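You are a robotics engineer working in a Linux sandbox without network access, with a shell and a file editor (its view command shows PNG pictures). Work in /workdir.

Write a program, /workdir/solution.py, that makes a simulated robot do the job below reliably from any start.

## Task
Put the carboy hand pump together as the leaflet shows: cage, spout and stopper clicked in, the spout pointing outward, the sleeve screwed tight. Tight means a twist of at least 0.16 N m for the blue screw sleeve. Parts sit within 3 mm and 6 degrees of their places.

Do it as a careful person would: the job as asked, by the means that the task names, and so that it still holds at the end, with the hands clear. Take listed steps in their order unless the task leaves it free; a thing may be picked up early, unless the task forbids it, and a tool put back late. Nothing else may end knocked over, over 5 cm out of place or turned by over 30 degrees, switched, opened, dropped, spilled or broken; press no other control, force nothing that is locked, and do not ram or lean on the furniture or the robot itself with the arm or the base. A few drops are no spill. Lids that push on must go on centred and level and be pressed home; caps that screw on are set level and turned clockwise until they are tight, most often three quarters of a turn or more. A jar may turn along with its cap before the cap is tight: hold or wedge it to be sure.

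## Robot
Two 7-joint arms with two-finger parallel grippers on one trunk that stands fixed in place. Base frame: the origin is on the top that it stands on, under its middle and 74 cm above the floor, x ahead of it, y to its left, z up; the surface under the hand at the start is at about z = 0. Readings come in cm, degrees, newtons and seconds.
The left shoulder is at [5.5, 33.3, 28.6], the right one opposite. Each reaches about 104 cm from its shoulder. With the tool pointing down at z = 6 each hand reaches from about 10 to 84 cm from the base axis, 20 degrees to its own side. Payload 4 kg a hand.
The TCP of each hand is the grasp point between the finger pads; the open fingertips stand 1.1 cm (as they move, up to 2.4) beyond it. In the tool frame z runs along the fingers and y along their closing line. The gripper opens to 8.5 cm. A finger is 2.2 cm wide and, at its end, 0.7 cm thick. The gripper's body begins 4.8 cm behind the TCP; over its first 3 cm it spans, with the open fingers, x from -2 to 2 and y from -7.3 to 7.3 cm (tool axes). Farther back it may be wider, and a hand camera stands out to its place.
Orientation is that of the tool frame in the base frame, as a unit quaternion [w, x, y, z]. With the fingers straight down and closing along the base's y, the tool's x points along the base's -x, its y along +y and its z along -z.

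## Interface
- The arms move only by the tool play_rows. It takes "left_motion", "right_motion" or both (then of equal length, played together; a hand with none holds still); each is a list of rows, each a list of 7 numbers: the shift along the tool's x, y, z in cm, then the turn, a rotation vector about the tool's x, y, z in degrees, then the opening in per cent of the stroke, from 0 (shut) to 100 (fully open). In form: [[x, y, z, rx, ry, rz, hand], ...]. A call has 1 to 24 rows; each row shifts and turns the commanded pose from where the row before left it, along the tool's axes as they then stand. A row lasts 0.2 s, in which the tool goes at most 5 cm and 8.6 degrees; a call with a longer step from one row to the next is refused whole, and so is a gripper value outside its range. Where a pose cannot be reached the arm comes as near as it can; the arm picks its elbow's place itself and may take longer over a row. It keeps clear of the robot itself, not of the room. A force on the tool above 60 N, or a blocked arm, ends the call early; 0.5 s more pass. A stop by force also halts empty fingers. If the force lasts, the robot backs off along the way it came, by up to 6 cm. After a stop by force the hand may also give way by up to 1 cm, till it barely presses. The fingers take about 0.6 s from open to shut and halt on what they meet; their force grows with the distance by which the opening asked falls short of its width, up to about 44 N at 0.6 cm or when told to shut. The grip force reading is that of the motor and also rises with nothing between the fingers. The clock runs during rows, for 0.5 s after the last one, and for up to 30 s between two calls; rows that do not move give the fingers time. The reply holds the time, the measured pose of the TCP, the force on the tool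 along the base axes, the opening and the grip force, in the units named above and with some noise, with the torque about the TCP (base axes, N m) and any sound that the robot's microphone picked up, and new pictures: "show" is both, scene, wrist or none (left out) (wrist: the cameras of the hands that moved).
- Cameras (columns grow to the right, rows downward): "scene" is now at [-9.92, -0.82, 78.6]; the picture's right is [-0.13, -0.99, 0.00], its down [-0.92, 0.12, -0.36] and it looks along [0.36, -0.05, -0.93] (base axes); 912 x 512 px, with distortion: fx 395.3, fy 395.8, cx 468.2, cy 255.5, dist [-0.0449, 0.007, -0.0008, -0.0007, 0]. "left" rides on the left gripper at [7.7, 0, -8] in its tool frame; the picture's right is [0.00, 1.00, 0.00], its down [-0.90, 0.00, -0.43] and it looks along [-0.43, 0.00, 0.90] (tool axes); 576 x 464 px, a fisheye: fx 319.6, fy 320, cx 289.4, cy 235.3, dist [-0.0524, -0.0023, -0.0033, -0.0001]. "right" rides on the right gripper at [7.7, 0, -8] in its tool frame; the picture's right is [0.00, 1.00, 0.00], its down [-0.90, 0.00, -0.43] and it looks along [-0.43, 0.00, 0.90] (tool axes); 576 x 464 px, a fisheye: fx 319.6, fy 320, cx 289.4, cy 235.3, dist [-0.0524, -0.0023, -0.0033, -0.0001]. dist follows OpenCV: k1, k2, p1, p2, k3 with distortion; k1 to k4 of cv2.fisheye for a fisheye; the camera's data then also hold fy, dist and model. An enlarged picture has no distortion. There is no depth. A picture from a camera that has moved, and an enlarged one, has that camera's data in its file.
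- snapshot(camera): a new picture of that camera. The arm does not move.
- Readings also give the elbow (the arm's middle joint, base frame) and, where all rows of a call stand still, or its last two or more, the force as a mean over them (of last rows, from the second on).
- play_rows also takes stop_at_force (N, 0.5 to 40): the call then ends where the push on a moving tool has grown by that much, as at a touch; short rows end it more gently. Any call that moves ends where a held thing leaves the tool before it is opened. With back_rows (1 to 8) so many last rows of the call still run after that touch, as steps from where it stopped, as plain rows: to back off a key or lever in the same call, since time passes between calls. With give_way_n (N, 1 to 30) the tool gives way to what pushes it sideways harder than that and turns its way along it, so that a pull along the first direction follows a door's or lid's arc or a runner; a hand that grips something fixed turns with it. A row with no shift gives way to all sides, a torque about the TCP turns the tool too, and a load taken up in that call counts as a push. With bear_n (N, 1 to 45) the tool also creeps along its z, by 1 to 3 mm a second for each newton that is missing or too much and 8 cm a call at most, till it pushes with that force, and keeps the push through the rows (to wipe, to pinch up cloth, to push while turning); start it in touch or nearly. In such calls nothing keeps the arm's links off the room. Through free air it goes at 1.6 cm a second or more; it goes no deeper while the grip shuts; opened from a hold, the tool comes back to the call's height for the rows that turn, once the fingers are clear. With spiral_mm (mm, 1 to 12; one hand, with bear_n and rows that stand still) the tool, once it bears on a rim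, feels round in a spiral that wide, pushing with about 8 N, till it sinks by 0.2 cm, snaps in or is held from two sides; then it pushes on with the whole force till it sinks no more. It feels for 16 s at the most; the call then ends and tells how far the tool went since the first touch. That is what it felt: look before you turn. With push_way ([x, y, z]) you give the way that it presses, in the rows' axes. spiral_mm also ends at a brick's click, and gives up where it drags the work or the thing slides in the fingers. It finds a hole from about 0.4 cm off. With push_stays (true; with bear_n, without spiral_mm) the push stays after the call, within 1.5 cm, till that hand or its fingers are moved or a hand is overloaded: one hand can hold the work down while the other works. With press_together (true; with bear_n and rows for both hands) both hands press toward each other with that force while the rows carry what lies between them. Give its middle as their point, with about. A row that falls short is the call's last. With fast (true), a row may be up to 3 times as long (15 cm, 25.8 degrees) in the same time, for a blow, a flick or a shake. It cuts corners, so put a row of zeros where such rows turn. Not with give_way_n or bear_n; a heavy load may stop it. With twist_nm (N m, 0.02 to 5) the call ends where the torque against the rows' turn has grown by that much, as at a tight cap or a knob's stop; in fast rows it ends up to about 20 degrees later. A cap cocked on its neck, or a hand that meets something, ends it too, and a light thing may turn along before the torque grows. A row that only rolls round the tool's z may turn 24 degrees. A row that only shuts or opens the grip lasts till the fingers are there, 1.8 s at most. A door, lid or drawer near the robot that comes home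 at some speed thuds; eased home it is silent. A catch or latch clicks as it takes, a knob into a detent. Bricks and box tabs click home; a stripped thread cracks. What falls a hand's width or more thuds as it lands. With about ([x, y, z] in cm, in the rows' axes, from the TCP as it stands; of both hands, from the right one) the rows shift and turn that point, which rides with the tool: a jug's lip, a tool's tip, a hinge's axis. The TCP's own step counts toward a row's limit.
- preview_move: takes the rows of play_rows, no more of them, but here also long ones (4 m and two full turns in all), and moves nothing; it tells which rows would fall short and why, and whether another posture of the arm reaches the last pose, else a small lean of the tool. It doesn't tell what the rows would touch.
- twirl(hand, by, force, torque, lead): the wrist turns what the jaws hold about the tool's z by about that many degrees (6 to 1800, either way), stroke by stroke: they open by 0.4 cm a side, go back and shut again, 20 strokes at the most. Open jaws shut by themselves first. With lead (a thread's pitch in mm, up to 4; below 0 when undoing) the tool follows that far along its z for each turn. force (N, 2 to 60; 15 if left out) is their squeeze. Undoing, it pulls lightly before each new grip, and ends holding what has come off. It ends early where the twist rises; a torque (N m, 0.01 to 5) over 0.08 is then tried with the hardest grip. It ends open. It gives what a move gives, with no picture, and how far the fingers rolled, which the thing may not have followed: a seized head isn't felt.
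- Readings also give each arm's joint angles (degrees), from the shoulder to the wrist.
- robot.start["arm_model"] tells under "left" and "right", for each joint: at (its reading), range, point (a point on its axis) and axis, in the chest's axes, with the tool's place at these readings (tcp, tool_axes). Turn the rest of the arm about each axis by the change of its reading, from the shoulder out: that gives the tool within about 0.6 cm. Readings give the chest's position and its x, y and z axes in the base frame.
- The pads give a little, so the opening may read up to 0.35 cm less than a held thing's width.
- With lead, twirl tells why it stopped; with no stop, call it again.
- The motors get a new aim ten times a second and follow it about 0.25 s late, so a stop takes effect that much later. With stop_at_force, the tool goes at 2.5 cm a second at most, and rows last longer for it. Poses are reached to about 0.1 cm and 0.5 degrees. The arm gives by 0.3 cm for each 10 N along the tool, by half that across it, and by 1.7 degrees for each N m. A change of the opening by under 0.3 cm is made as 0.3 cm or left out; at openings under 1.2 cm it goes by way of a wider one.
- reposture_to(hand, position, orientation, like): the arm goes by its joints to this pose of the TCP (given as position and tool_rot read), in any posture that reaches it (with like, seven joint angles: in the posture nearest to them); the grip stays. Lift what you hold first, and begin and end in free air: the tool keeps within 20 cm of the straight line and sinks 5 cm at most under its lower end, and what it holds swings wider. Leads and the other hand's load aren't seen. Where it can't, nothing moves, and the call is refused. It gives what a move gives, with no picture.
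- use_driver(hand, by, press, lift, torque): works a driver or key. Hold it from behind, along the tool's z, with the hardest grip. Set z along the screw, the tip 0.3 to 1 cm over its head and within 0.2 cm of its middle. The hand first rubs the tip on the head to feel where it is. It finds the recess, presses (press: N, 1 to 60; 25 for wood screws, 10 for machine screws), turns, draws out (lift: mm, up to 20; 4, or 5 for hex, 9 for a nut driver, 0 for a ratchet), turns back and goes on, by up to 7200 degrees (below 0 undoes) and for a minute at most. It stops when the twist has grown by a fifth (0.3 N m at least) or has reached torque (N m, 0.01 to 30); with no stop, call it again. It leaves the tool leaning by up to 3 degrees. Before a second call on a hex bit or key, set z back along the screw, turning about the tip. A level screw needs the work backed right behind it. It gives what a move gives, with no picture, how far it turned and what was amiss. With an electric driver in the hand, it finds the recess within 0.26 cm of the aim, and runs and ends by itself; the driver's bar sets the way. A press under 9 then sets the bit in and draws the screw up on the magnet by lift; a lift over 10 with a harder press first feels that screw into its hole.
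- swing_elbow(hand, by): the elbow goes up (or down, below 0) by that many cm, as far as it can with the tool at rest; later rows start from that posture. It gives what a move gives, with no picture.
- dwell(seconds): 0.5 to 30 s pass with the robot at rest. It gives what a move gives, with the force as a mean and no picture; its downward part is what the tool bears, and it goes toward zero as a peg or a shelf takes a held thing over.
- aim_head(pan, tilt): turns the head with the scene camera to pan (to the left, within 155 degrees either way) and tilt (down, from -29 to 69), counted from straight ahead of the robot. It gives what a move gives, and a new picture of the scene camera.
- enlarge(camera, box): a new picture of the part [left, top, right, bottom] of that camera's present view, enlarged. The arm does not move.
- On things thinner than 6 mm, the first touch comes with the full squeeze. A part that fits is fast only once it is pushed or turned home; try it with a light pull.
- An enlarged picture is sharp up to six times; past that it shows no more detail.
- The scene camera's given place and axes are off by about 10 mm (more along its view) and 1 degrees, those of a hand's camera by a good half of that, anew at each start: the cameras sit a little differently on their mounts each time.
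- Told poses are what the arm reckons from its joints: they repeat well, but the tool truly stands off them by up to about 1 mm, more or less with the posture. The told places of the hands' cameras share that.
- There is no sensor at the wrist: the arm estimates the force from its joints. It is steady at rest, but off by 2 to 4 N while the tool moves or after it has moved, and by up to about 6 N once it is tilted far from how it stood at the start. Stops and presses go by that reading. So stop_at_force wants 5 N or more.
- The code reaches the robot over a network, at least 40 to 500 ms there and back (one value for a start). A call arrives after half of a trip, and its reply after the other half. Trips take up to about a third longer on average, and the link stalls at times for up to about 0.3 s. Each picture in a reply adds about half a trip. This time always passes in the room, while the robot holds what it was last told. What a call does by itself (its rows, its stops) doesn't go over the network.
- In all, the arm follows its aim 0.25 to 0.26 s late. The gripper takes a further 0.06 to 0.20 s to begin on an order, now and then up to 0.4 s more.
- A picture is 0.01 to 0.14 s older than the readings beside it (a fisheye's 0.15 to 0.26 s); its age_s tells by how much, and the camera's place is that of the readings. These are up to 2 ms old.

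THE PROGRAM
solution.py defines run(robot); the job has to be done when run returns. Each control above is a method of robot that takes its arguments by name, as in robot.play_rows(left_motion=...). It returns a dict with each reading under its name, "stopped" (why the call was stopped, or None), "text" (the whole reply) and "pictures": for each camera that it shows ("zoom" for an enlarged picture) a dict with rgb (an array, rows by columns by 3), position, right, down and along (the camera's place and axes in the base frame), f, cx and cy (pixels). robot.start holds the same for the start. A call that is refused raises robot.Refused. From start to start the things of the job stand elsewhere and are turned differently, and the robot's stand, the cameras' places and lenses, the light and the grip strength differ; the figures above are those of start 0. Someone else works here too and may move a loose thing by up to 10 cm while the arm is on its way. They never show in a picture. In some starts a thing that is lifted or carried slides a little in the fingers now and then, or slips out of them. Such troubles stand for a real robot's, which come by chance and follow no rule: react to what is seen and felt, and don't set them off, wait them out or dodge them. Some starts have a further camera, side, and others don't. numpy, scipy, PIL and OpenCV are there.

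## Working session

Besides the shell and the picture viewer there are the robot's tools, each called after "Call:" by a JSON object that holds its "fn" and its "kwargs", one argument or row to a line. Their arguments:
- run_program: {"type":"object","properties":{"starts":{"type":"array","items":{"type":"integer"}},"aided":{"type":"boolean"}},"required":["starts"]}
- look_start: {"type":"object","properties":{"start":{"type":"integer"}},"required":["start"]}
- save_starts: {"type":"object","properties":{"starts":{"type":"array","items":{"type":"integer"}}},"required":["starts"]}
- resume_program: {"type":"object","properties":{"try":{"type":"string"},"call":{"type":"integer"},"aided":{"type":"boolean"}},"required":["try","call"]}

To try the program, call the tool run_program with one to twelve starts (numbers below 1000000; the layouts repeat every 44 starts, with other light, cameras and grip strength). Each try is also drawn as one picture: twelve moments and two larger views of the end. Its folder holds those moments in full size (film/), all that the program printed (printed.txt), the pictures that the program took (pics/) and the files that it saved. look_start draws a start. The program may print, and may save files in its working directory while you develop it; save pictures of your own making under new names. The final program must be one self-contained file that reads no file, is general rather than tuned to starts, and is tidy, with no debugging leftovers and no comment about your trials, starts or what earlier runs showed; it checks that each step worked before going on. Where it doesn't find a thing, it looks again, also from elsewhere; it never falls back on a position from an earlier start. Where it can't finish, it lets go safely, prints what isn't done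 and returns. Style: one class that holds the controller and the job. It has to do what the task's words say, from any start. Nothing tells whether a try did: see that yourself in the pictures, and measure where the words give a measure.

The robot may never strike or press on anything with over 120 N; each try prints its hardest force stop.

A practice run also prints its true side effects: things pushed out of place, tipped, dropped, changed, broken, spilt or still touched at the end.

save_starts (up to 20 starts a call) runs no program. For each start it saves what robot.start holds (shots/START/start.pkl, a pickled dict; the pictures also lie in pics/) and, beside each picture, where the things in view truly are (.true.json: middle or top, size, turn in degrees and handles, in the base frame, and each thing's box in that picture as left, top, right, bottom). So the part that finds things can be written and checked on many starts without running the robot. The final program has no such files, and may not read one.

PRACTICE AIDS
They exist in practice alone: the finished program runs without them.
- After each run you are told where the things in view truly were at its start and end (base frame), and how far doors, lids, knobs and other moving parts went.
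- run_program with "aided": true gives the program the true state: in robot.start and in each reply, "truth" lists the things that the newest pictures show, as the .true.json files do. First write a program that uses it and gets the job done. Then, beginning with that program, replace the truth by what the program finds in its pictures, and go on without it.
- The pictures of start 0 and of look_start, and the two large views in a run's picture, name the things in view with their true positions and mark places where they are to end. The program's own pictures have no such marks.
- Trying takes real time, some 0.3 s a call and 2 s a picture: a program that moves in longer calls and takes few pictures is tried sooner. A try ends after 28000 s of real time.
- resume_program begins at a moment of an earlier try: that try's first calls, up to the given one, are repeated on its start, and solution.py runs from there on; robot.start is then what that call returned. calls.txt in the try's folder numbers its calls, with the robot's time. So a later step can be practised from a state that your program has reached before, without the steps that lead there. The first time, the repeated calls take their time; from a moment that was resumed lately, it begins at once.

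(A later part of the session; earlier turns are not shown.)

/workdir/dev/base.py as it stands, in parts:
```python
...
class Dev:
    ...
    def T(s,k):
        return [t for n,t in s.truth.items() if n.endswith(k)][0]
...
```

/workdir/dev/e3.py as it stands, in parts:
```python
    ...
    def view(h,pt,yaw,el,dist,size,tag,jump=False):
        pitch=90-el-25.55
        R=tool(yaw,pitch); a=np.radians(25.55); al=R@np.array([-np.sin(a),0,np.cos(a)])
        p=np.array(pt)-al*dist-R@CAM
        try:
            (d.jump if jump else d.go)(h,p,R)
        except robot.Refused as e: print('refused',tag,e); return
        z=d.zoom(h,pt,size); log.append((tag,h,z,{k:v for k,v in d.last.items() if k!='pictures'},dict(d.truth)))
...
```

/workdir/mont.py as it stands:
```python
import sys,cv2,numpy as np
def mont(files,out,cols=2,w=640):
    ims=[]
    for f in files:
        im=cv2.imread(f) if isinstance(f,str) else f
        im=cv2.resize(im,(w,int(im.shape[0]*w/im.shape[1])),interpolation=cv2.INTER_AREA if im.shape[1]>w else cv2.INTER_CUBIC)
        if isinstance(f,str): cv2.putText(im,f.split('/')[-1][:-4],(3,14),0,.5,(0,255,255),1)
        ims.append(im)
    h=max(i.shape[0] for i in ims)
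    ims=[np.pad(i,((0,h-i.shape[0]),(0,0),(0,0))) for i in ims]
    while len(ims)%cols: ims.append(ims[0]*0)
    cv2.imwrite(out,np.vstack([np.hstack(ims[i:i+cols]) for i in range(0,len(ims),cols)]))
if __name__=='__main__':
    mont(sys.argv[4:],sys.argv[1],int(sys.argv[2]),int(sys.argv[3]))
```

View /workdir/m.png

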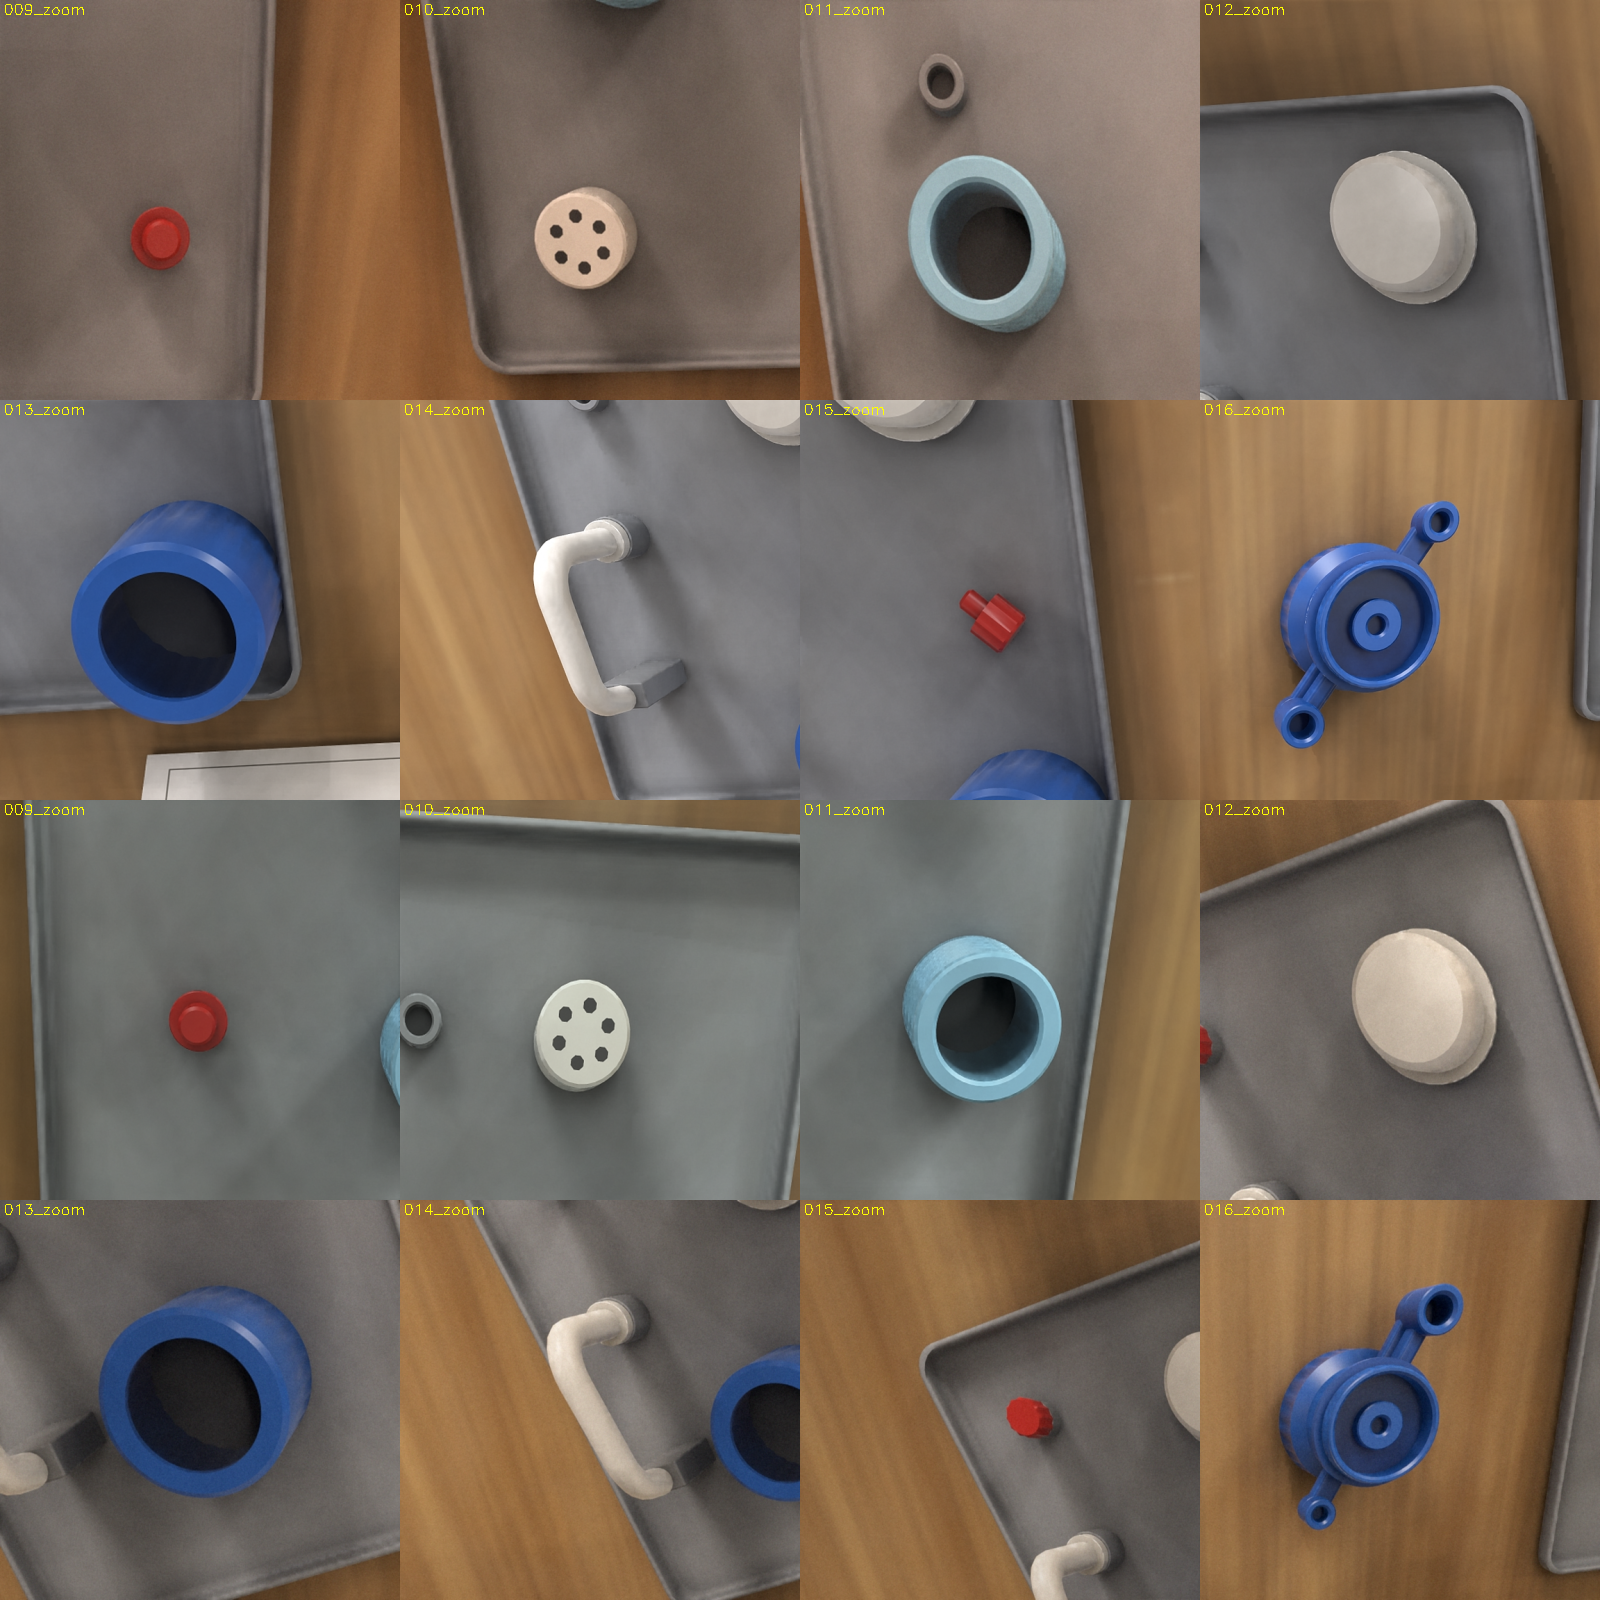

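```bash
cd /workdir; cat > dev/c1.py <<'E'
import pickle,numpy as np,cv2
from scipy.spatial.transform import Rotation as Rot
np.set_printoptions(precision=2,suppress=True,linewidth=200)
s=pickle.load(open('shots/0/start.pkl','rb'))
for h in('left','right'):
    m=s['arm_model'][h]; P=np.array(m['point']);A=np.array(m['axis']);t=np.array(m['tcp']);T=np.array(m['tool_axes']).T
    for i in range(7):
        R=Rot.from_rotvec(A[i]*np.radians(-m['at'][i])).as_matrix(); o=P[i].copy()
        P[i+1:]=(P[i+1:]-o)@R.T+o; A[i+1:]=A[i+1:]@R.T; t=R@(t-o)+o; T=R@T
    print(h,'\n',np.hstack([P,A]),t,'\n',T)
L=pickle.load(open('runs/015_start1/log.pkl','rb'))
for tag,h,z,rd,tr in L[:4]:
    print(tag,h,{k:(v if k!='rgb' else v.shape) for k,v in z.items()})
def proj(z,P):
    v=(np.array(P)-z['position'])@np.array([z['right'],z['down'],z['along']]).T
    if 'dist' in z:
        r=np.hypot(v[...,0],v[...,1]);th=np.arctan2(r,v[...,2]);k=z['dist'];d=th*(1+k[0]*th**2+k[1]*th**4+k[2]*th**6+k[3]*th**8)/r
    else: d=1/v[...,2]
    return np.stack([z['cx']+z['f']*v[...,0]*d,z['cy']+z.get('fy',z['f'])*v[...,1]*d],-1)
for st in (0,1,2,5,7,8,10,13):
    L=pickle.load(open(f'runs/015_start{st}/log.pkl','rb'))
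    sv={h:z for tag,h,z,rd,tr in L if tag=='survey'}
    out=[]
    for tag,h,z,rd,tr in L:
        if tag.startswith('far'):
            u,v=np.meshgrid(np.arange(20,560,8),np.arange(20,z['rgb'].shape[0]-20,8))
            d=((u-z['cx'])/z['f'])[...,None]*z['right']+((v-z['cy'])/z.get('fy',z['f']))[...,None]*z['down']+z['along']
            q=proj(sv[h],z['position']+d*30).astype(np.float32)
            a=cv2.remap(sv[h]['rgb'],q[...,0],q[...,1],1).reshape(-1,3).mean(0); b=z['rgb'][v,u].reshape(-1,3).mean(0)
            out.append(h[0]+str(b/a))
    print(st,' '.join(out))
E
python3 dev/c1.py
```

```text
left 
 [[  6.    33.   -12.83   0.     0.    -1.  ]
 [  6.    33.54   0.    -0.     1.     0.  ]
 [  6.    34.17  21.04   0.    -0.     1.  ]
 [  6.    33.54  42.08  -0.     1.     0.  ]
 [  6.    32.9   62.92  -0.    -0.     1.  ]
 [  6.    32.88  73.51  -0.     1.     0.  ]
 [  6.    32.86  90.26  -0.    -0.     1.  ]] [  6.    32.86 104.46] 
 [[-1.  0. -0.]
 [-0. -1. -0.]
 [-0. -0.  1.]]
right 
 [[  6.   -33.   -12.83   0.     0.     1.  ]
 [  6.   -33.54   0.    -0.     1.     0.  ]
 [  6.01 -34.17  21.04   0.     0.    -1.  ]
 [  6.   -33.54  42.08  -0.     1.    -0.  ]
 [  6.   -32.89  62.93  -0.    -0.    -1.  ]
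 [  6.   -32.88  73.52  -0.     1.     0.  ]
 [  6.   -32.87  90.27  -0.    -0.    -1.  ]] [  6.   -32.87 104.47] 
 [[-1.  0.  0.]
 [-0. -1.  0.]
 [ 0.  0.  1.]]
survey left {'position': array([25.37, 16.52, 42.04]), 'right': array([-0.08,  1.  , -0.  ]), 'down': array([0.9 , 0.08, 0.43]), 'along': array([ 0.43,  0.03, -0.9 ]), 'f': 319.6, 'cx': 289.4, 'cy': 235.3, 'fy': 320.0, 'dist': array([-0.05, -0.  , -0.  , -0.  ]), 'model': 'fisheye', 'age_s': 0.185, 'rgb': (464, 576, 3)}
survey right {'position': array([ 25.36, -16.21,  42.09]), 'right': array([0.09, 1.  , 0.  ]), 'down': array([ 0.9 , -0.08,  0.43]), 'along': array([ 0.43, -0.03, -0.9 ]), 'f': 319.6, 'cx': 289.4, 'cy': 235.3, 'fy': 320.0, 'dist': array([-0.05, -0.  , -0.  , -0.  ]), 'model': 'fisheye', 'age_s': 0.204, 'rgb': (464, 576, 3)}
far_valve left {'position': array([25.37, 16.53, 42.04]), 'right': array([-0.08,  1.  , -0.  ]), 'down': array([0.9 , 0.08, 0.43]), 'along': array([ 0.43,  0.03, -0.9 ]), 'f': 1696.4, 'cx': 131.7, 'cy': 995.3, 'age_s': 0.208, 'rgb': (576, 576, 3)}
far_cage left {'position': array([25.37, 16.52, 42.04]), 'right': array([-0.08,  1.  , -0.  ]), 'down': array([0.9 , 0.08, 0.43]), 'along': array([ 0.43,  0.03, -0.9 ]), 'f': 1670.0, 'cx': 604.2, 'cy': 901.5, 'age_s': 0.191, 'rgb': (576, 576, 3)}
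0 l[1.01 1.01 1.01] l[1.09 1.08 1.08] l[1.07 1.07 1.07] r[1.02 1.01 1.  ] r[0.91 0.91 0.91] r[0.99 0.99 0.99] r[0.89 0.88 0.88] l[1.26 1.25 1.23]
1 l[0.9 0.9 0.9] l[0.97 0.97 0.97] l[1.1 1.1 1.1] r[0.92 0.92 0.91] r[1.01 1.01 1.01] r[1.04 1.04 1.04] r[1.   1.   0.99] r[0.95 0.95 0.96]
2 l[0.99 0.99 0.99] l[1.05 1.05 1.04] l[1.03 1.03 1.03] r[0.94 0.94 0.95] r[0.9 0.9 0.9] r[0.9  0.89 0.89] r[0.82 0.81 0.8 ] r[0.83 0.83 0.83]
5 l[0.81 0.81 0.81] l[0.8 0.8 0.8] l[0.81 0.81 0.82] r[0.92 0.92 0.91] r[0.99 1.   1.  ] r[0.89 0.87 0.87] r[0.9  0.9  0.89] r[0.86 0.86 0.87]
7 r[0.89 0.89 0.88] l[0.95 0.95 0.94] r[0.94 0.93 0.93] r[0.96 0.96 0.96] l[0.83 0.82 0.82] r[1.04 1.04 1.04] r[0.96 0.96 0.96] r[1.   1.   1.01]
8 l[1.09 1.09 1.09] l[1.15 1.15 1.16] l[1.24 1.24 1.23] r[0.99 0.99 0.99] r[1.02 1.02 1.02] r[1.05 1.05 1.05] r[1.05 1.04 1.04] r[1.04 1.04 1.06]
10 l[0.86 0.85 0.85] l[0.86 0.86 0.86] l[0.88 0.87 0.87] r[0.88 0.88 0.88] r[1.02 1.02 1.02] r[0.88 0.87 0.87] r[0.86 0.85 0.85] r[0.85 0.84 0.85]
13 l[1.   1.   1.01] l[1.08 1.08 1.08] l[0.97 0.97 0.97] r[0.85 0.85 0.84] r[0.94 0.94 0.94] r[0.92 0.91 0.91] r[0.87 0.87 0.87] r[0.83 0.82 0.82]
```

```bash
cd /workdir; cat > dev/c2.py <<'E'
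import pickle,numpy as np,cv2,sys
sys.path.insert(0,'.'); from mont import mont
np.set_printoptions(precision=2,suppress=True,linewidth=200)
def gains(rgb):
    p=cv2.GaussianBlur(rgb,(0,0),1.5)[::3,::3].reshape(-1,3).astype(float)
    p=p[(p.min(1)>45)&(p.max(1)<245)]
    c=np.log(p/p[:,1:2]); m=np.zeros(3)
    for s in (.15,.12,.1,.08,.06,.05,.04,.04):
        w=np.exp(-((c-m)**2).sum(1)/2/s/s); m=w@c/w.sum()
    return np.exp(-m)
ims=[]
for st in (0,1,2,5,7,8,10,13):
    L=pickle.load(open(f'runs/015_start{st}/log.pkl','rb'))
    g={h:gains(z['rgb']) for tag,h,z,rd,tr in L if tag=='survey'}
    print(st,g)
    for tag,h,z,rd,tr in L:
        if tag=='survey':
            im=np.clip(z['rgb']*g[h],0,255).astype(np.uint8); ims.append(im[...,::-1].copy())
    out=[]
    for tag,h,z,rd,tr in L:
        if tag.startswith('far'):
            im=(z['rgb']*g[h]+8).astype(np.float32); l=np.log(im)
            a=l[...,0]-l[...,1]; b=l[...,2]-l[...,1]; y=im.mean(2)
            k=tag[4:]
            m={'valve':a>.6,'stopper':a>.6,'sleeve':b>.3,'body':b>.3,'bellows':(a<-.12)&(b<.25)}.get(k)
            if m is None: m=(abs(a)<.12)&(abs(b)<.15)&(y>1.3*np.median(y))
            if m.sum()>50: out.append(f"{k[:4]} {np.percentile(a[m],[10,90])}{np.percentile(b[m],[10,90])}{np.median(y[m])/np.median(y):.1f}")
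            if k=='body':
                m=(a>.15)&(b<-.2); out.append(f"wood {np.percentile(a[m],[10,90])}{np.percentile(b[m],[10,90])}")
    print('  ',' '.join(out))
mont(ims,'m.png',4,450)
E
python3 dev/c2.py
```

```text
0 {'right': array([0.95, 1.  , 0.98]), 'left': array([0.95, 1.  , 1.  ])}
   valv [0.79 1.19][-0.04  0.02]0.7 cage [-0.02  0.  ][-0.01  0.01]1.8 bell [-0.33 -0.21][0.14 0.2 ]1.3 top [-0.05 -0.  ][-0.03 -0.01]1.8 slee [-0.58 -0.12][0.39 0.58]1.0 spou [-0.04  0.01][-0.05  0.04]1.7 stop [0.81 1.12][-0.09 -0.02]0.8 body [-0.63 -0.19][0.44 0.68]0.7 wood [0.2  0.24][-0.33 -0.27]
1 {'left': array([0.85, 1.  , 1.13]), 'right': array([0.97, 1.  , 1.02])}
   valv [0.76 1.06][-0.1  -0.01]0.8 cage [-0.02  0.01][-0.04  0.02]1.9 bell [-0.3  -0.17][0.1  0.16]1.3 top [0.   0.02][-0.03 -0.01]1.7 slee [-0.58 -0.16][0.38 0.59]1.0 spou [-0.02  0.01][-0.03  0.  ]1.5 stop [0.76 1.12][-0.06  0.01]0.8 body [-0.63 -0.15][0.38 0.68]0.8 wood [0.19 0.25][-0.37 -0.29]
2 {'right': array([0.94, 1.  , 1.08]), 'left': array([1.01, 1.  , 1.05])}
   valv [0.85 1.11][-0.08 -0.03]0.7 cage [-0.01  0.01][-0.03  0.02]1.7 bell [-0.31 -0.2 ][0.11 0.16]1.4 top [-0.02  0.02][-0.04  0.04]1.7 slee [-0.59 -0.15][0.36 0.6 ]0.9 spou [-0.01  0.02][-0.04  0.01]1.7 stop [0.9  1.22][-0.14 -0.02]0.9 body [-0.6  -0.15][0.38 0.66]0.8 wood [0.19 0.27][-0.4 -0.3]
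5 {'left': array([0.96, 1.  , 1.04]), 'right': array([0.94, 1.  , 1.03])}
   valv [0.69 0.97][-0.05  0.  ]0.8 cage [-0.01  0.  ][-0.03 -0.02]1.7 bell [-0.31 -0.2 ][0.11 0.16]1.4 top [-0.06  0.  ][-0.03  0.04]1.7 slee [-0.6 -0.2][0.41 0.59]1.0 spou [-0.06  0.01][-0.03  0.03]1.7 stop [0.84 1.14][-0.08 -0.01]0.8 body [-0.56 -0.13][0.36 0.61]0.7 wood [0.19 0.25][-0.36 -0.3 ]
7 {'right': array([0.9 , 1.  , 1.09]), 'left': array([0.93, 1.  , 1.06])}
   valv [0.76 1.11][-0.05  0.01]0.8 cage [-0.06 -0.02][-0.01  0.04]1.8 bell [-0.35 -0.19][0.13 0.19]1.2 top [-0.07 -0.02][-0.    0.07]1.6 slee [-0.54 -0.25][0.47 0.67]0.7 spou [-0.1  -0.02][-0.    0.07]1.8 stop [0.81 1.04][-0.05  0.01]0.6 body [-0.76 -0.29][0.49 0.73]0.7 wood [0.18 0.22][-0.36 -0.3 ]
8 {'left': array([0.96, 1.  , 1.06]), 'right': array([0.95, 1.  , 1.08])}
   valv [0.87 1.16][-0.09 -0.02]0.7 cage [-0.02  0.  ][-0.02  0.  ]1.9 bell [-0.32 -0.2 ][0.12 0.17]1.3 top [-0.04  0.01][-0.03  0.08]1.4 slee [-0.64 -0.17][0.4  0.64]0.9 spou [-0.05  0.01][-0.02  0.05]1.6 stop [0.72 1.18][-0.07  0.14]0.7 body [-0.6  -0.13][0.36 0.65]0.9 wood [0.2  0.26][-0.38 -0.28]
10 {'left': array([0.99, 1.  , 1.04]), 'right': array([0.94, 1.  , 1.05])}
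   valv [0.83 1.1 ][-0.09 -0.01]0.8 cage [-0.03  0.01][-0.03  0.04]1.4 bell [-0.3  -0.16][0.08 0.14]1.4 top [-0.03  0.02][-0.04  0.04]1.7 slee [-0.57 -0.21][0.38 0.59]1.0 spou [-0.01  0.02][-0.04 -0.01]1.6 stop [0.82 1.15][-0.09  0.02]0.7 body [-0.59 -0.13][0.36 0.64]0.7 wood [0.2  0.25][-0.38 -0.29]
13 {'left': array([0.91, 1.  , 1.09]), 'right': array([0.91, 1.  , 1.08])}
   valv [0.76 1.16][-0.09 -0.02]0.8 cage [-0.02  0.  ][-0.02  0.03]1.8 bell [-0.32 -0.19][0.12 0.17]1.4 top [-0.03  0.01][-0.04  0.05]1.5 slee [-0.58 -0.16][0.36 0.61]1.0 spou [-0.02  0.01][-0.04  0.01]1.6 stop [0.84 1.17][-0.1 -0. ]0.8 body [-0.61 -0.14][0.38 0.66]0.8 wood [0.2  0.25][-0.38 -0.29]
```

View /workdir/m.png

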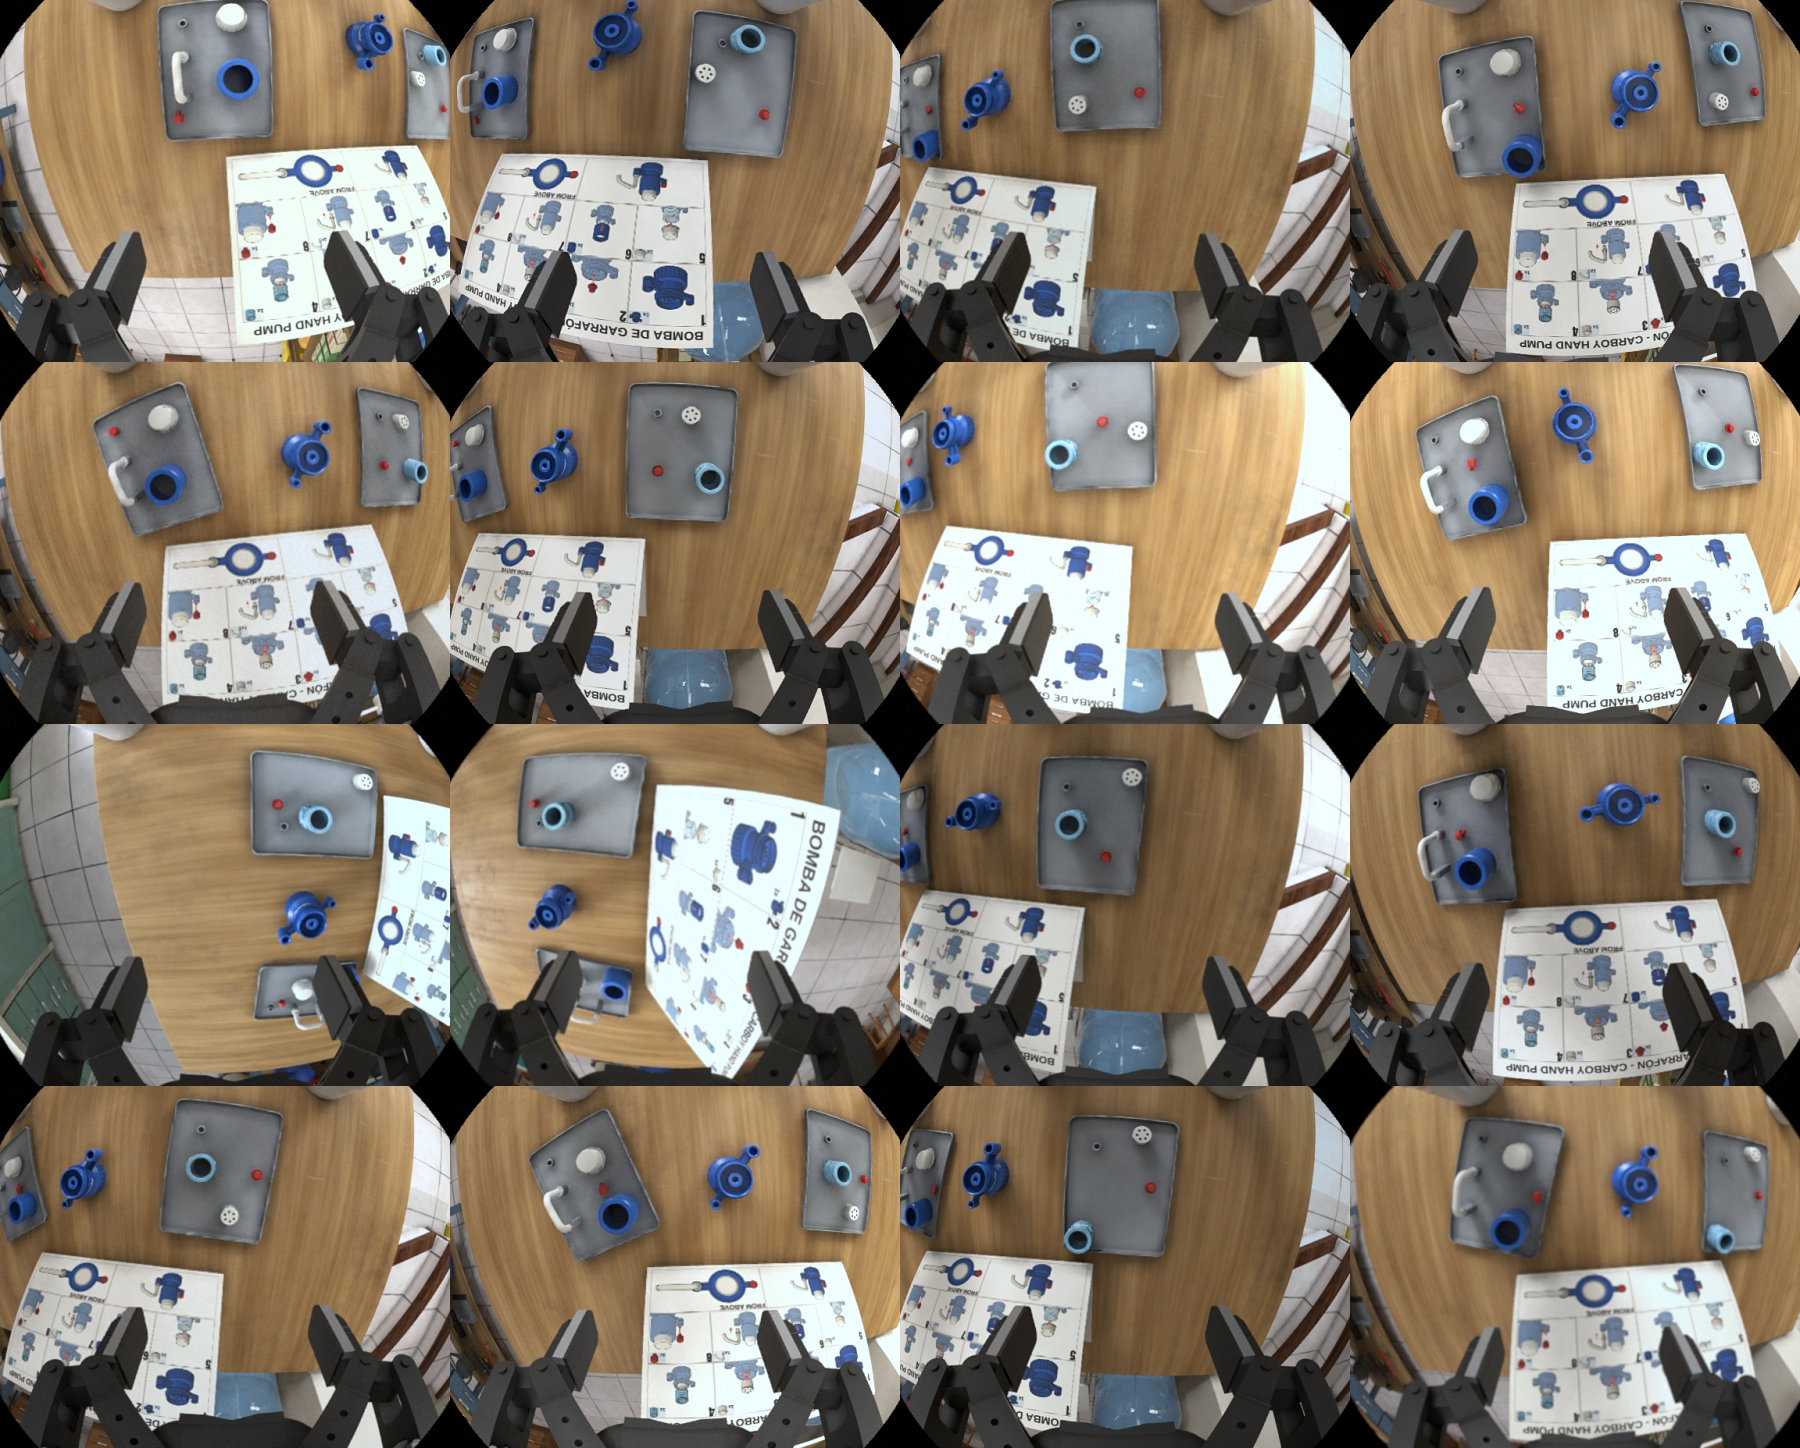

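```bash
cd /workdir; mkdir -p src; cat > src/a_head.py <<'E'
"""Puts the carboy hand pump together with two arms and their hand cameras.

Lengths are in cm, angles in degrees, forces in N. Poses are 4 x 4 matrices in the base frame.
A part's frame lies on its axis at its lower end; the body's x points to the spout's socket.
"""
from itertools import product
from types import SimpleNamespace as Record

import cv2
import numpy as np
from scipy.optimize import least_squares
from scipy.spatial.transform import Rotation

norm = np.linalg.norm


def spin(x=0., y=0., z=0.):
    """Pose that turns by this rotation vector."""
    pose = np.eye(4)
    pose[:3, :3] = Rotation.from_rotvec([x, y, z], degrees=True).as_matrix()
    return pose


def shift(x=0., y=0., z=0.):
    pose = np.eye(4)
    pose[:3, 3] = x, y, z
    return pose


def inverse(pose):
    return np.linalg.inv(pose)


def carry(pose, points):
    return np.asarray(points) @ pose[:3, :3].T + pose[:3, 3]


def nudge(pose, step):
    """The pose shifted by step[:3] and turned about its own origin by step[3:], in the outer axes."""
    place = pose[:3, 3]
    return shift(*(place + step[:3])) @ spin(*step[3:]) @ shift(*-place) @ pose


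def difference(pose, other):
    """The step that nudges pose onto other."""
    turn = Rotation.from_matrix(other[:3, :3] @ pose[:3, :3].T).as_rotvec(degrees=True)
    return np.r_[other[:3, 3] - pose[:3, 3], turn]


def tool(heading, pitch=0.):
    """Fingers down, the camera looking toward heading; a pitch swings the fingertips that way."""
    return spin(z=heading) @ spin(y=180 - pitch)


def yaw_of(pose):
    return np.degrees(np.arctan2(pose[1, 0], pose[0, 0]))


def lean_of(pose):
    return np.degrees(np.arccos(np.clip(pose[2, 2], -1, 1)))


def wrap(angle):
    return (angle + 180) % 360 - 180


def ramp(value, low, high):
    return np.clip((value - low) / (high - low), 0, 1)


def lathe(outline, bores=(), pose=np.eye(4), rims=True):
    """A solid of revolution: outline is (radius, z) upward, each bore is (radius, from z, to z)."""
    return Record(outline=np.array(outline, float), bores=bores, pose=pose, rims=rims)


def tube(radius, line):
    """A bent tube along a line of (x, z) points."""
    return [lathe([(radius, 0), (radius, np.hypot(x1 - x0, z1 - z0))], rims=False,
                  pose=shift(x0, 0, z0) @ spin(y=np.degrees(np.arctan2(x1 - x0, z1 - z0))))
            for (x0, z0), (x1, z1) in zip(line, line[1:])]


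def placed(pose, solids):
    return [Record(**{**vars(solid), 'pose': pose @ solid.pose}) for solid in solids]


E
cat > src/b_parts.py <<'E'
SPOUT_SOCKET, VENT_SOCKET = 5.44, -4.87
SHAPES = {
    'body': [lathe([(3.4, 0), (3.4, 2.7), (2.7, 3.3), (2.7, 5.25), (3.0, 5.6), (3.0, 6.0), (2.65, 6.0), (2.65, 7.3)],
                   [(2.35, 6.0, 7.3)]),
             lathe([(1.05, 6.0), (1.05, 6.8)], [(.42, 6.0, 6.8)]),
             lathe([(1.06, 3.4), (1.06, 6.2)], [(.66, 4.4, 6.2)], shift(SPOUT_SOCKET)),
             lathe([(.8, 3.7), (.8, 5.5)], [(.42, 4.7, 5.5)], shift(VENT_SOCKET)),
             *tube(.5, [(2.6, 4.7), (4.5, 4.7)]), *tube(.45, [(-2.6, 4.1), (-4.2, 4.1)])],
    'valve': [lathe([(.37, 0), (.37, .7), (.94, .7), (.94, 1.0), (.6, 1.0), (.6, 1.9), (.5, 2.0)])],
    'cage': [lathe([(1.5, 0), (1.5, 2.5), (1.4, 2.6)], [(1.08, 0, 2.3)])],
    'bellows': [lathe([(2.25, 0), (2.25, 4.5), (2.15, 4.6)], [(1.6, 0, 4.6)])],
    'top': [lathe([(1.49, 0), (1.49, .8), (2.45, .8), (2.45, 1.1), (2.03, 1.1), (2.03, 3.4), (1.75, 3.7)])],
    'sleeve': [lathe([(3.0, 0), (3.0, 5.0), (2.8, 5.3)], [(2.7, 0, 4.9), (2.15, 4.9, 5.3)])],
    'spout': [lathe([(.61, 0), (.61, 1.8), (.9, 1.8), (.9, 2.4), (.6, 2.4)]),
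              *tube(.6, [(0, 2.4), (0, 6.0), (.2, 6.75), (.75, 7.3), (1.5, 7.5), (5.4, 7.1), (6.6, 4.7)])],
    'stopper': [lathe([(.37, 0), (.37, .8), (.8, .8), (.8, 2.0)])],
}
COLOURS = {'body': 'blue', 'valve': 'red', 'cage': 'white', 'bellows': 'pale', 'top': 'white', 'sleeve': 'blue',
           'spout': 'white', 'stopper': 'red'}
CAMERA = np.array([[0, -.902, -.431, 7.7], [1, 0, 0, 0], [0, -.431, .902, -8], [0, 0, 0, 1]])


E
cat > src/c_geom.py <<'E'
def fingertip(width):
    """How far the fingertips stand beyond the TCP at this opening."""
    return np.sqrt(5.715 ** 2 - (width / 2 - .6) ** 2) - 3.315


def gripper_boxes(width):
    """The gripper as boxes in the tool frame: low corners and high corners."""
    half, tip = width / 2, fingertip(width)
    finger = [(-1.1, half, tip - .6, 1.1, half + .75, tip), (-1.1, half, tip - 3.75, 1.1, half + 1.4, tip - .6),
              (-1.9, half, tip - 6, 1.9, half + 3.2, tip - 3.5), (-1.9, 0, -9, 1.9, 6.6 + width / 10, -4.8)]
    boxes = finger + [(x0, -y1, z0, x1, -y0, z1) for x0, y0, z0, x1, y1, z1 in finger]
    boxes += [(-5.9, -4.4, -13, 4, 4.4, -8), (2, -2, -14, 10.6, 2, -7.5), (-4, -5, -18, 8.3, 5, -13)]
    boxes = np.array(boxes)
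    return boxes[:, :3], boxes[:, 3:]


def circle(radius, z, count):
    """Points round the z axis, and the tangent at each."""
    angle = np.arange(count) * 2 * np.pi / count
    cos, sin = np.cos(angle), np.sin(angle)
    return np.c_[radius * cos, radius * sin, np.full(count, z)], np.c_[-sin, cos, np.zeros(count)]


def skin(solids, spacing=.5):
    """Points all over the outside of the solids."""
    points = []
    for solid in solids:
        for low, high in zip(solid.outline, solid.outline[1:]):
            for radius, z in np.linspace(low, high, int(norm(high - low) / spacing) + 2):
                points.append(carry(solid.pose, circle(radius, z, 4 * int(radius * 1.6 / spacing + 1))[0]))
    return np.vstack(points)


def contours(solids, eye, spacing):
    """Points and tangents of the solids' rims and of their flanks' outlines as seen from eye."""
    found = []
    for solid in solids:
        x, y, z = carry(inverse(solid.pose), eye)
        rims = [*solid.outline, *((bore[0], end) for bore in solid.bores for end in bore[1:])] if solid.rims else []
        lines = [circle(radius, height, int(2 * np.pi * radius / spacing) + 4) for radius, height in rims]
        for (r0, z0), (r1, z1) in zip(solid.outline, solid.outline[1:]):
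            cosine = (r0 + (z - z0) * (r1 - r0) / max(z1 - z0, 1e-6)) / max(np.hypot(x, y), 1e-6)
            if z1 - z0 < spacing or abs(cosine) >= 1:
                continue
            count = int((z1 - z0) / spacing)
            for angle in np.arctan2(y, x) + np.arccos(cosine) * np.array([-1, 1]):
                low = np.array([r0 * np.cos(angle), r0 * np.sin(angle), z0])
                span = np.array([r1 * np.cos(angle), r1 * np.sin(angle), z1]) - low
                lines.append((low + (np.arange(count)[:, None] + .5) / count * span,
                              np.tile(span / norm(span), (count, 1))))
        found += [(carry(solid.pose, points), tangents @ solid.pose[:3, :3].T) for points, tangents in lines]
    return [np.vstack(column) for column in zip(*found)]


def behind_solids(points, eye, solids):
    """Which points the solids hide from eye."""
    hidden = np.zeros(len(points), bool)
    steps = np.r_[np.arange(.08, 1, .08), np.arange(1, 14, .2)][:, None, None]
    for solid in solids:
        local = inverse(solid.pose)
        start = carry(local, points)
        way = carry(local, eye) - start
        probe = start + steps * way / norm(way, axis=1, keepdims=True)
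        radius, z = np.hypot(probe[..., 0], probe[..., 1]), probe[..., 2]
        radii, heights = solid.outline.T
        inside = (z > heights[0] + .01) & (z < heights[-1] - .01) & (radius < np.interp(z, heights, radii) - .02)
        for size, low, high in solid.bores:
            inside &= (radius > size + .02) | (z < low - .01) | (z > high + .01)
        hidden |= inside.any(0)
    return hidden


def behind_boxes(points, eye, low, high):
    """Which points the boxes hide from eye."""
    way = (eye - points)[:, None] + 1e-9
    first, second = (low - points[:, None]) / way, (high - points[:, None]) / way
    enter, leave = np.minimum(first, second).max(2), np.maximum(first, second).min(2)
    return ((enter < leave) & (leave > 0) & (enter < 1)).any(1)


def project(view, points, eye=None):
    """Pixels at which the view shows the points."""
    x, y, z = np.moveaxis(carry(inverse(view.eye if eye is None else eye), points), -1, 0)
    if view.dist is None:
        scale = 1 / np.maximum(z, .1)
    else:
        off = np.hypot(x, y) + 1e-9
        angle = np.minimum(np.arctan2(off, z), 1.3)
        scale = angle * np.polyval([*view.dist[::-1], 1], angle ** 2) / off
    return np.stack([x * scale, y * scale], -1) * view.focal + view.centre


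def on_level(view, pixel, height):
    """The point at this height that the view shows at the pixel."""
    x, y = (np.asarray(pixel) - view.centre) / view.focal
    z = 1.
    if view.dist is not None:
        bent = angle = np.hypot(x, y) + 1e-9
        for _ in range(6):
            angle = bent / np.polyval([*view.dist[::-1], 1], min(angle, 1.3) ** 2)
        z = bent / np.tan(angle)
    way = view.eye[:3, :3] @ [x, y, z]
    return view.eye[:3, 3] + way * (height - view.eye[2, 3]) / min(way[2], -1e-3)


def silhouette(view, solids, shrink):
    """Mask of the solids in the view, shrunk by that factor: 1 on them, 0.5 in their bores' mouths."""
    mask = np.zeros((view.rgb.shape[0] // shrink, view.rgb.shape[1] // shrink), np.uint8)

    def fill(points, value):
        pixels = np.clip((project(view, points) + .5) / shrink - .5, -1e3, 1e3)
        cv2.fillConvexPoly(mask, cv2.convexHull(np.int32(pixels * 8)), value, shift=3)

    for solid in solids:
        rims = [circle(radius, z, 20)[0] for radius, z in solid.outline]
        for pair in zip(rims, rims[1:]):
            fill(carry(solid.pose, np.vstack(pair)), 2)
    for solid in solids:
        above = carry(inverse(solid.pose), view.eye[:3, 3])[2]
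        for radius, low, high in solid.bores:
            if above > high == solid.outline[-1, 1] or above < low == solid.outline[0, 1]:
                fill(carry(solid.pose, circle(radius, high if above > high else low, 20)[0]), 1)
    return mask.astype(np.float32) / 2


def sample(image, pixels):
    """The image's values at these pixels; zero outside it."""
    flat = pixels.reshape(-1, 2).astype(np.float32)
    grid = np.pad(flat, ((0, -len(flat) % 1024), (0, 0))).reshape(-1, 1024, 2)
    values = cv2.remap(image, grid, None, cv2.INTER_LINEAR)
    return values.reshape(-1, *image.shape[2:])[:len(flat)].reshape(*pixels.shape[:-1], *image.shape[2:])


def white_balance(rgb):
    """Gains that make the picture's greys neutral."""
    colours = cv2.GaussianBlur(rgb, (0, 0), 1.5)[::3, ::3].reshape(-1, 3).astype(float)
    colours = colours[(colours.min(1) > 45) & (colours.max(1) < 235)]
    tints, grey = np.log(colours / colours[:, 1:2]), np.zeros(3)
    for width in (.15, .12, .1, .08, .06, .05, .04, .04):
        weights = np.exp(-((tints - grey) ** 2).sum(1) / (2 * width ** 2)) + 1e-12
        grey = weights @ tints / weights.sum()
    return np.exp(-grey)


def colour_maps(view, shrink=1):
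    """For each colour of the job, how surely each pixel has it."""
    rgb = cv2.resize(view.rgb, None, fx=1 / shrink, fy=1 / shrink, interpolation=cv2.INTER_AREA)
    level = np.log(rgb + 8)
    red, blue, light = level[..., 0] - level[..., 1], level[..., 2] - level[..., 1], rgb.mean(2)
    neutral = ramp(abs(blue - red), .33, .2) * ramp(abs(red), .2, .13)
    if view.dist is None:
        usual = np.median(np.r_[light[[0, -1]].ravel(), light[:, [0, -1]].ravel()])
    else:
        usual = cv2.medianBlur(np.uint8(np.minimum(light, 255)), 71) + 1.
    return {'red': ramp(red, .4, .6) * ramp(blue, -.4, -.25),
            'blue': ramp(blue, .2, .33) * ramp(red, .1, 0),
            'pale': ramp(red, -.1, -.17) * ramp(blue, .02, .07) * ramp(blue, .33, .24),
            'white': neutral * ramp(light / usual, 1.1, 1.35),
            'neutral': neutral * ramp(light, 25, 45),
            'wood': ramp(blue, -.12, -.22) * ramp(red, .05, .12) * ramp(red, .55, .4),
            'light': light}


def in_sight(view, points):
    """Which points lie inside the picture and are not behind the hand's own fingers."""
    pixels = project(view, points)
    inside = ((pixels > 4) & (pixels < np.array(view.rgb.shape[1::-1]) - 5)).all(1)
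    low, high = gripper_boxes(view.width)
    local = inverse(view.tcp)
    return inside & ~behind_boxes(carry(local, points), carry(local, view.eye[:3, 3]), low[:8] - .12, high[:8] + .12)


def fit_edges(view, solids, pose, slack, axes=np.eye(4), others=(), reach=.25):
    """Moves the solids from pose till their edges lie on the picture's.

    slack tells how far they may go along and about the given axes; others are solids that may hide them.
    """
    image = cv2.GaussianBlur(np.sqrt(view.rgb + 8), (0, 0), 1.1)
    eye, start, turn = view.eye[:3, 3], pose, np.kron(np.eye(2), axes[:3, :3])
    stiffness = turn @ np.diag(1 / np.square(slack)) @ turn.T
    pixel = norm(pose[:3, 3] - eye) / view.focal[0]
    spacing = .06 * np.sqrt(sum(np.ptp(solid.outline[:, 1]) + solid.outline[:, 0].max() for solid in solids))
    for window in np.geomspace(reach, max(.025, 1.5 * pixel), 4):
        points, tangents = contours(solids, carry(inverse(pose), eye), spacing)
        seen = in_sight(view, carry(pose, points))
        seen[seen] = ~behind_solids(carry(pose, points[seen]), eye, placed(pose, solids) + list(others))
        points, tangents = points[seen], tangents[seen]
        if len(points) < 15:
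            return Record(pose=pose, quality=0., score=0.)
        offsets = np.linspace(-2.5, 2.5, 2 * int(2.5 * window / pixel) + 3) * window / pixel
        middles = (offsets[1:] + offsets[:-1]) / 2
        for _ in range(5):
            world = carry(pose, points)
            pixels = project(view, world)
            along = project(view, carry(pose, points + .01 * tangents)) - pixels
            along /= norm(along, axis=1, keepdims=True) + 1e-9
            across = along[:, ::-1] * [1, -1]
            line = np.clip(pixels[:, None] + offsets[:, None] * across[:, None], 0, np.array(image.shape[1::-1]) - 1)
            slope = norm(np.diff(sample(image, line), axis=1), axis=2) / (offsets[1] - offsets[0])
            power = np.maximum(slope - np.median(slope, axis=1, keepdims=True), 0) ** 2
            power *= np.exp(-.5 * (middles * pixel / window) ** 2)
            miss = power @ middles / (power.sum(1) + 1e-9)
            strength = power.max(1) / (power.max(1) + .06 ** 2)
            weight = strength / (1 + (miss * pixel / window) ** 2) * (40 / len(points)) / (window / pixel) ** 2
            rates = np.stack([((project(view, carry(nudge(pose, .01 * unit), points)) - pixels) * across).sum(1) / .01
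                              for unit in np.eye(6)], 1)
            pose = nudge(pose, np.linalg.solve(rates.T * weight @ rates + stiffness,
                                               rates.T * weight @ miss + stiffness @ difference(pose, start)))
    hit = strength * ramp(abs(miss) * pixel / window, 1.2, .6)
    return Record(pose=pose, quality=hit.mean(), score=(hit - .4).sum() * spacing, view=view, points=points,
                  pixels=pixels + miss[:, None] * across, across=across, hit=hit)


E
cat > dev/vt.py <<'E'
import pickle,sys,numpy as np,cv2,glob
sys.path.insert(0,'/workdir')
from mont import mont
np.set_printoptions(precision=3,suppress=True,linewidth=200)
for f in sorted(glob.glob('/workdir/src/[a-c]_*.py')): exec(compile(open(f).read(),f,'exec'))
def tcp_of(rd,h):
    q=rd[h+'_tool_rot']; T=shift(*rd[h+'_position']); T[:3,:3]=Rotation.from_quat([*q[1:],q[0]]).as_matrix(); return T
def mkview(z,rd,h,gain=np.ones(3),mount=np.zeros(6)):
    told=shift(*z['position']); told[:3,:3]=Rotation.from_matrix(np.array([z['right'],z['down'],z['along']]).T).as_matrix()
    return Record(rgb=np.float32(z['rgb']*gain),told=told,eye=told@nudge(np.eye(4),mount),focal=np.array([z['f'],z.get('fy',z['f'])]),centre=np.array([z['cx'],z['cy']]),dist=z.get('dist'),tcp=tcp_of(rd,h),width=rd[h+'_gripper_width'],hand=h)
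H={'valve':2,'cage':2.6,'bellows':4.6,'top':3.7,'sleeve':5.3,'stopper':2}
def true_pose(tr,k):
    t=[t for n,t in tr.items() if n.endswith(k)][0]; c=np.array(t['centre'],float)
    if k=='body': return shift(c[0],c[1],0)@spin(z=t['yaw'])@shift(-.415)
    if k=='spout': return shift(c[0],c[1],t['foot_top_z'][0])@spin(z=t['yaw'])@shift(-3.15)
    return shift(*c)@spin(z=t['yaw'])@spin(x=-t['tilt'])@shift(z=-H[k]/2)
def overlay(view,fit,scale=1):
    im=np.uint8(np.clip(view.rgb[...,::-1],0,255)).copy(); im=cv2.resize(im,None,fx=scale,fy=scale,interpolation=cv2.INTER_CUBIC)
    if hasattr(fit,'points'):
        for p,h in zip(project(view,carry(fit.pose,fit.points)),fit.hit):
            cv2.circle(im,tuple(np.int32(((p+.5)*scale-.5)*16)),16,(0,255,0) if h>.5 else (0,200,255),-1,cv2.LINE_AA,4)
    return im
E
cat > dev/v1.py <<'E'
from vt import *
import time
ims=[]
for st in (1,):
    L=pickle.load(open(f'/workdir/runs/015_start{st}/log.pkl','rb'))
    for tag,h,z,rd,tr in L:
        if tag=='cal':
            v=mkview(z,rd,h); T=true_pose(tr,'body'); t=time.time()
            f=fit_edges(v,SHAPES['body'],T,[1,1,1,2,2,5],reach=.4)
            print(h,difference(T,f.pose),f.quality,f.score,len(f.points),time.time()-t); ims.append(overlay(v,f,1.5))
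mont(ims[:6],'/workdir/m.png',3,660)
E
cd dev; python3 v1.py
```

```text
left [ 0.615 -0.838 -0.203 -0.287 -0.481 -0.442] 0.6597803287961927 43.334461966977635 574 0.1036229133605957
left [ 0.764  0.435 -0.256  0.533 -0.085 -0.215] 0.6797840063281596 45.53298958723348 560 0.10570216178894043
left [-0.421  0.841 -0.243  0.743  0.225 -0.472] 0.6440553727987424 39.29283748064256 554 0.09869384765625
left [ 0.731  0.49  -0.295  1.111 -0.424 -0.129] 0.7058874245495216 42.49176527815819 478 0.09843325614929199
right [-0.25  -0.53   0.33  -0.088  0.021 -0.233] 0.7232796609425152 54.0208583991323 575 0.10753345489501953
right [-0.536  0.122  0.314  0.134  0.097  0.165] 0.6664073968337351 43.51087818010136 562 0.1036219596862793
right [ 0.133  0.614  0.319  0.372 -0.185 -0.155] 0.6594057524426032 41.53808356168179 551 0.09939742088317871
right [-0.561  0.036  0.493  0.276 -0.418 -0.107] 0.6391693196826644 33.22374762107052 478 0.09284377098083496
```

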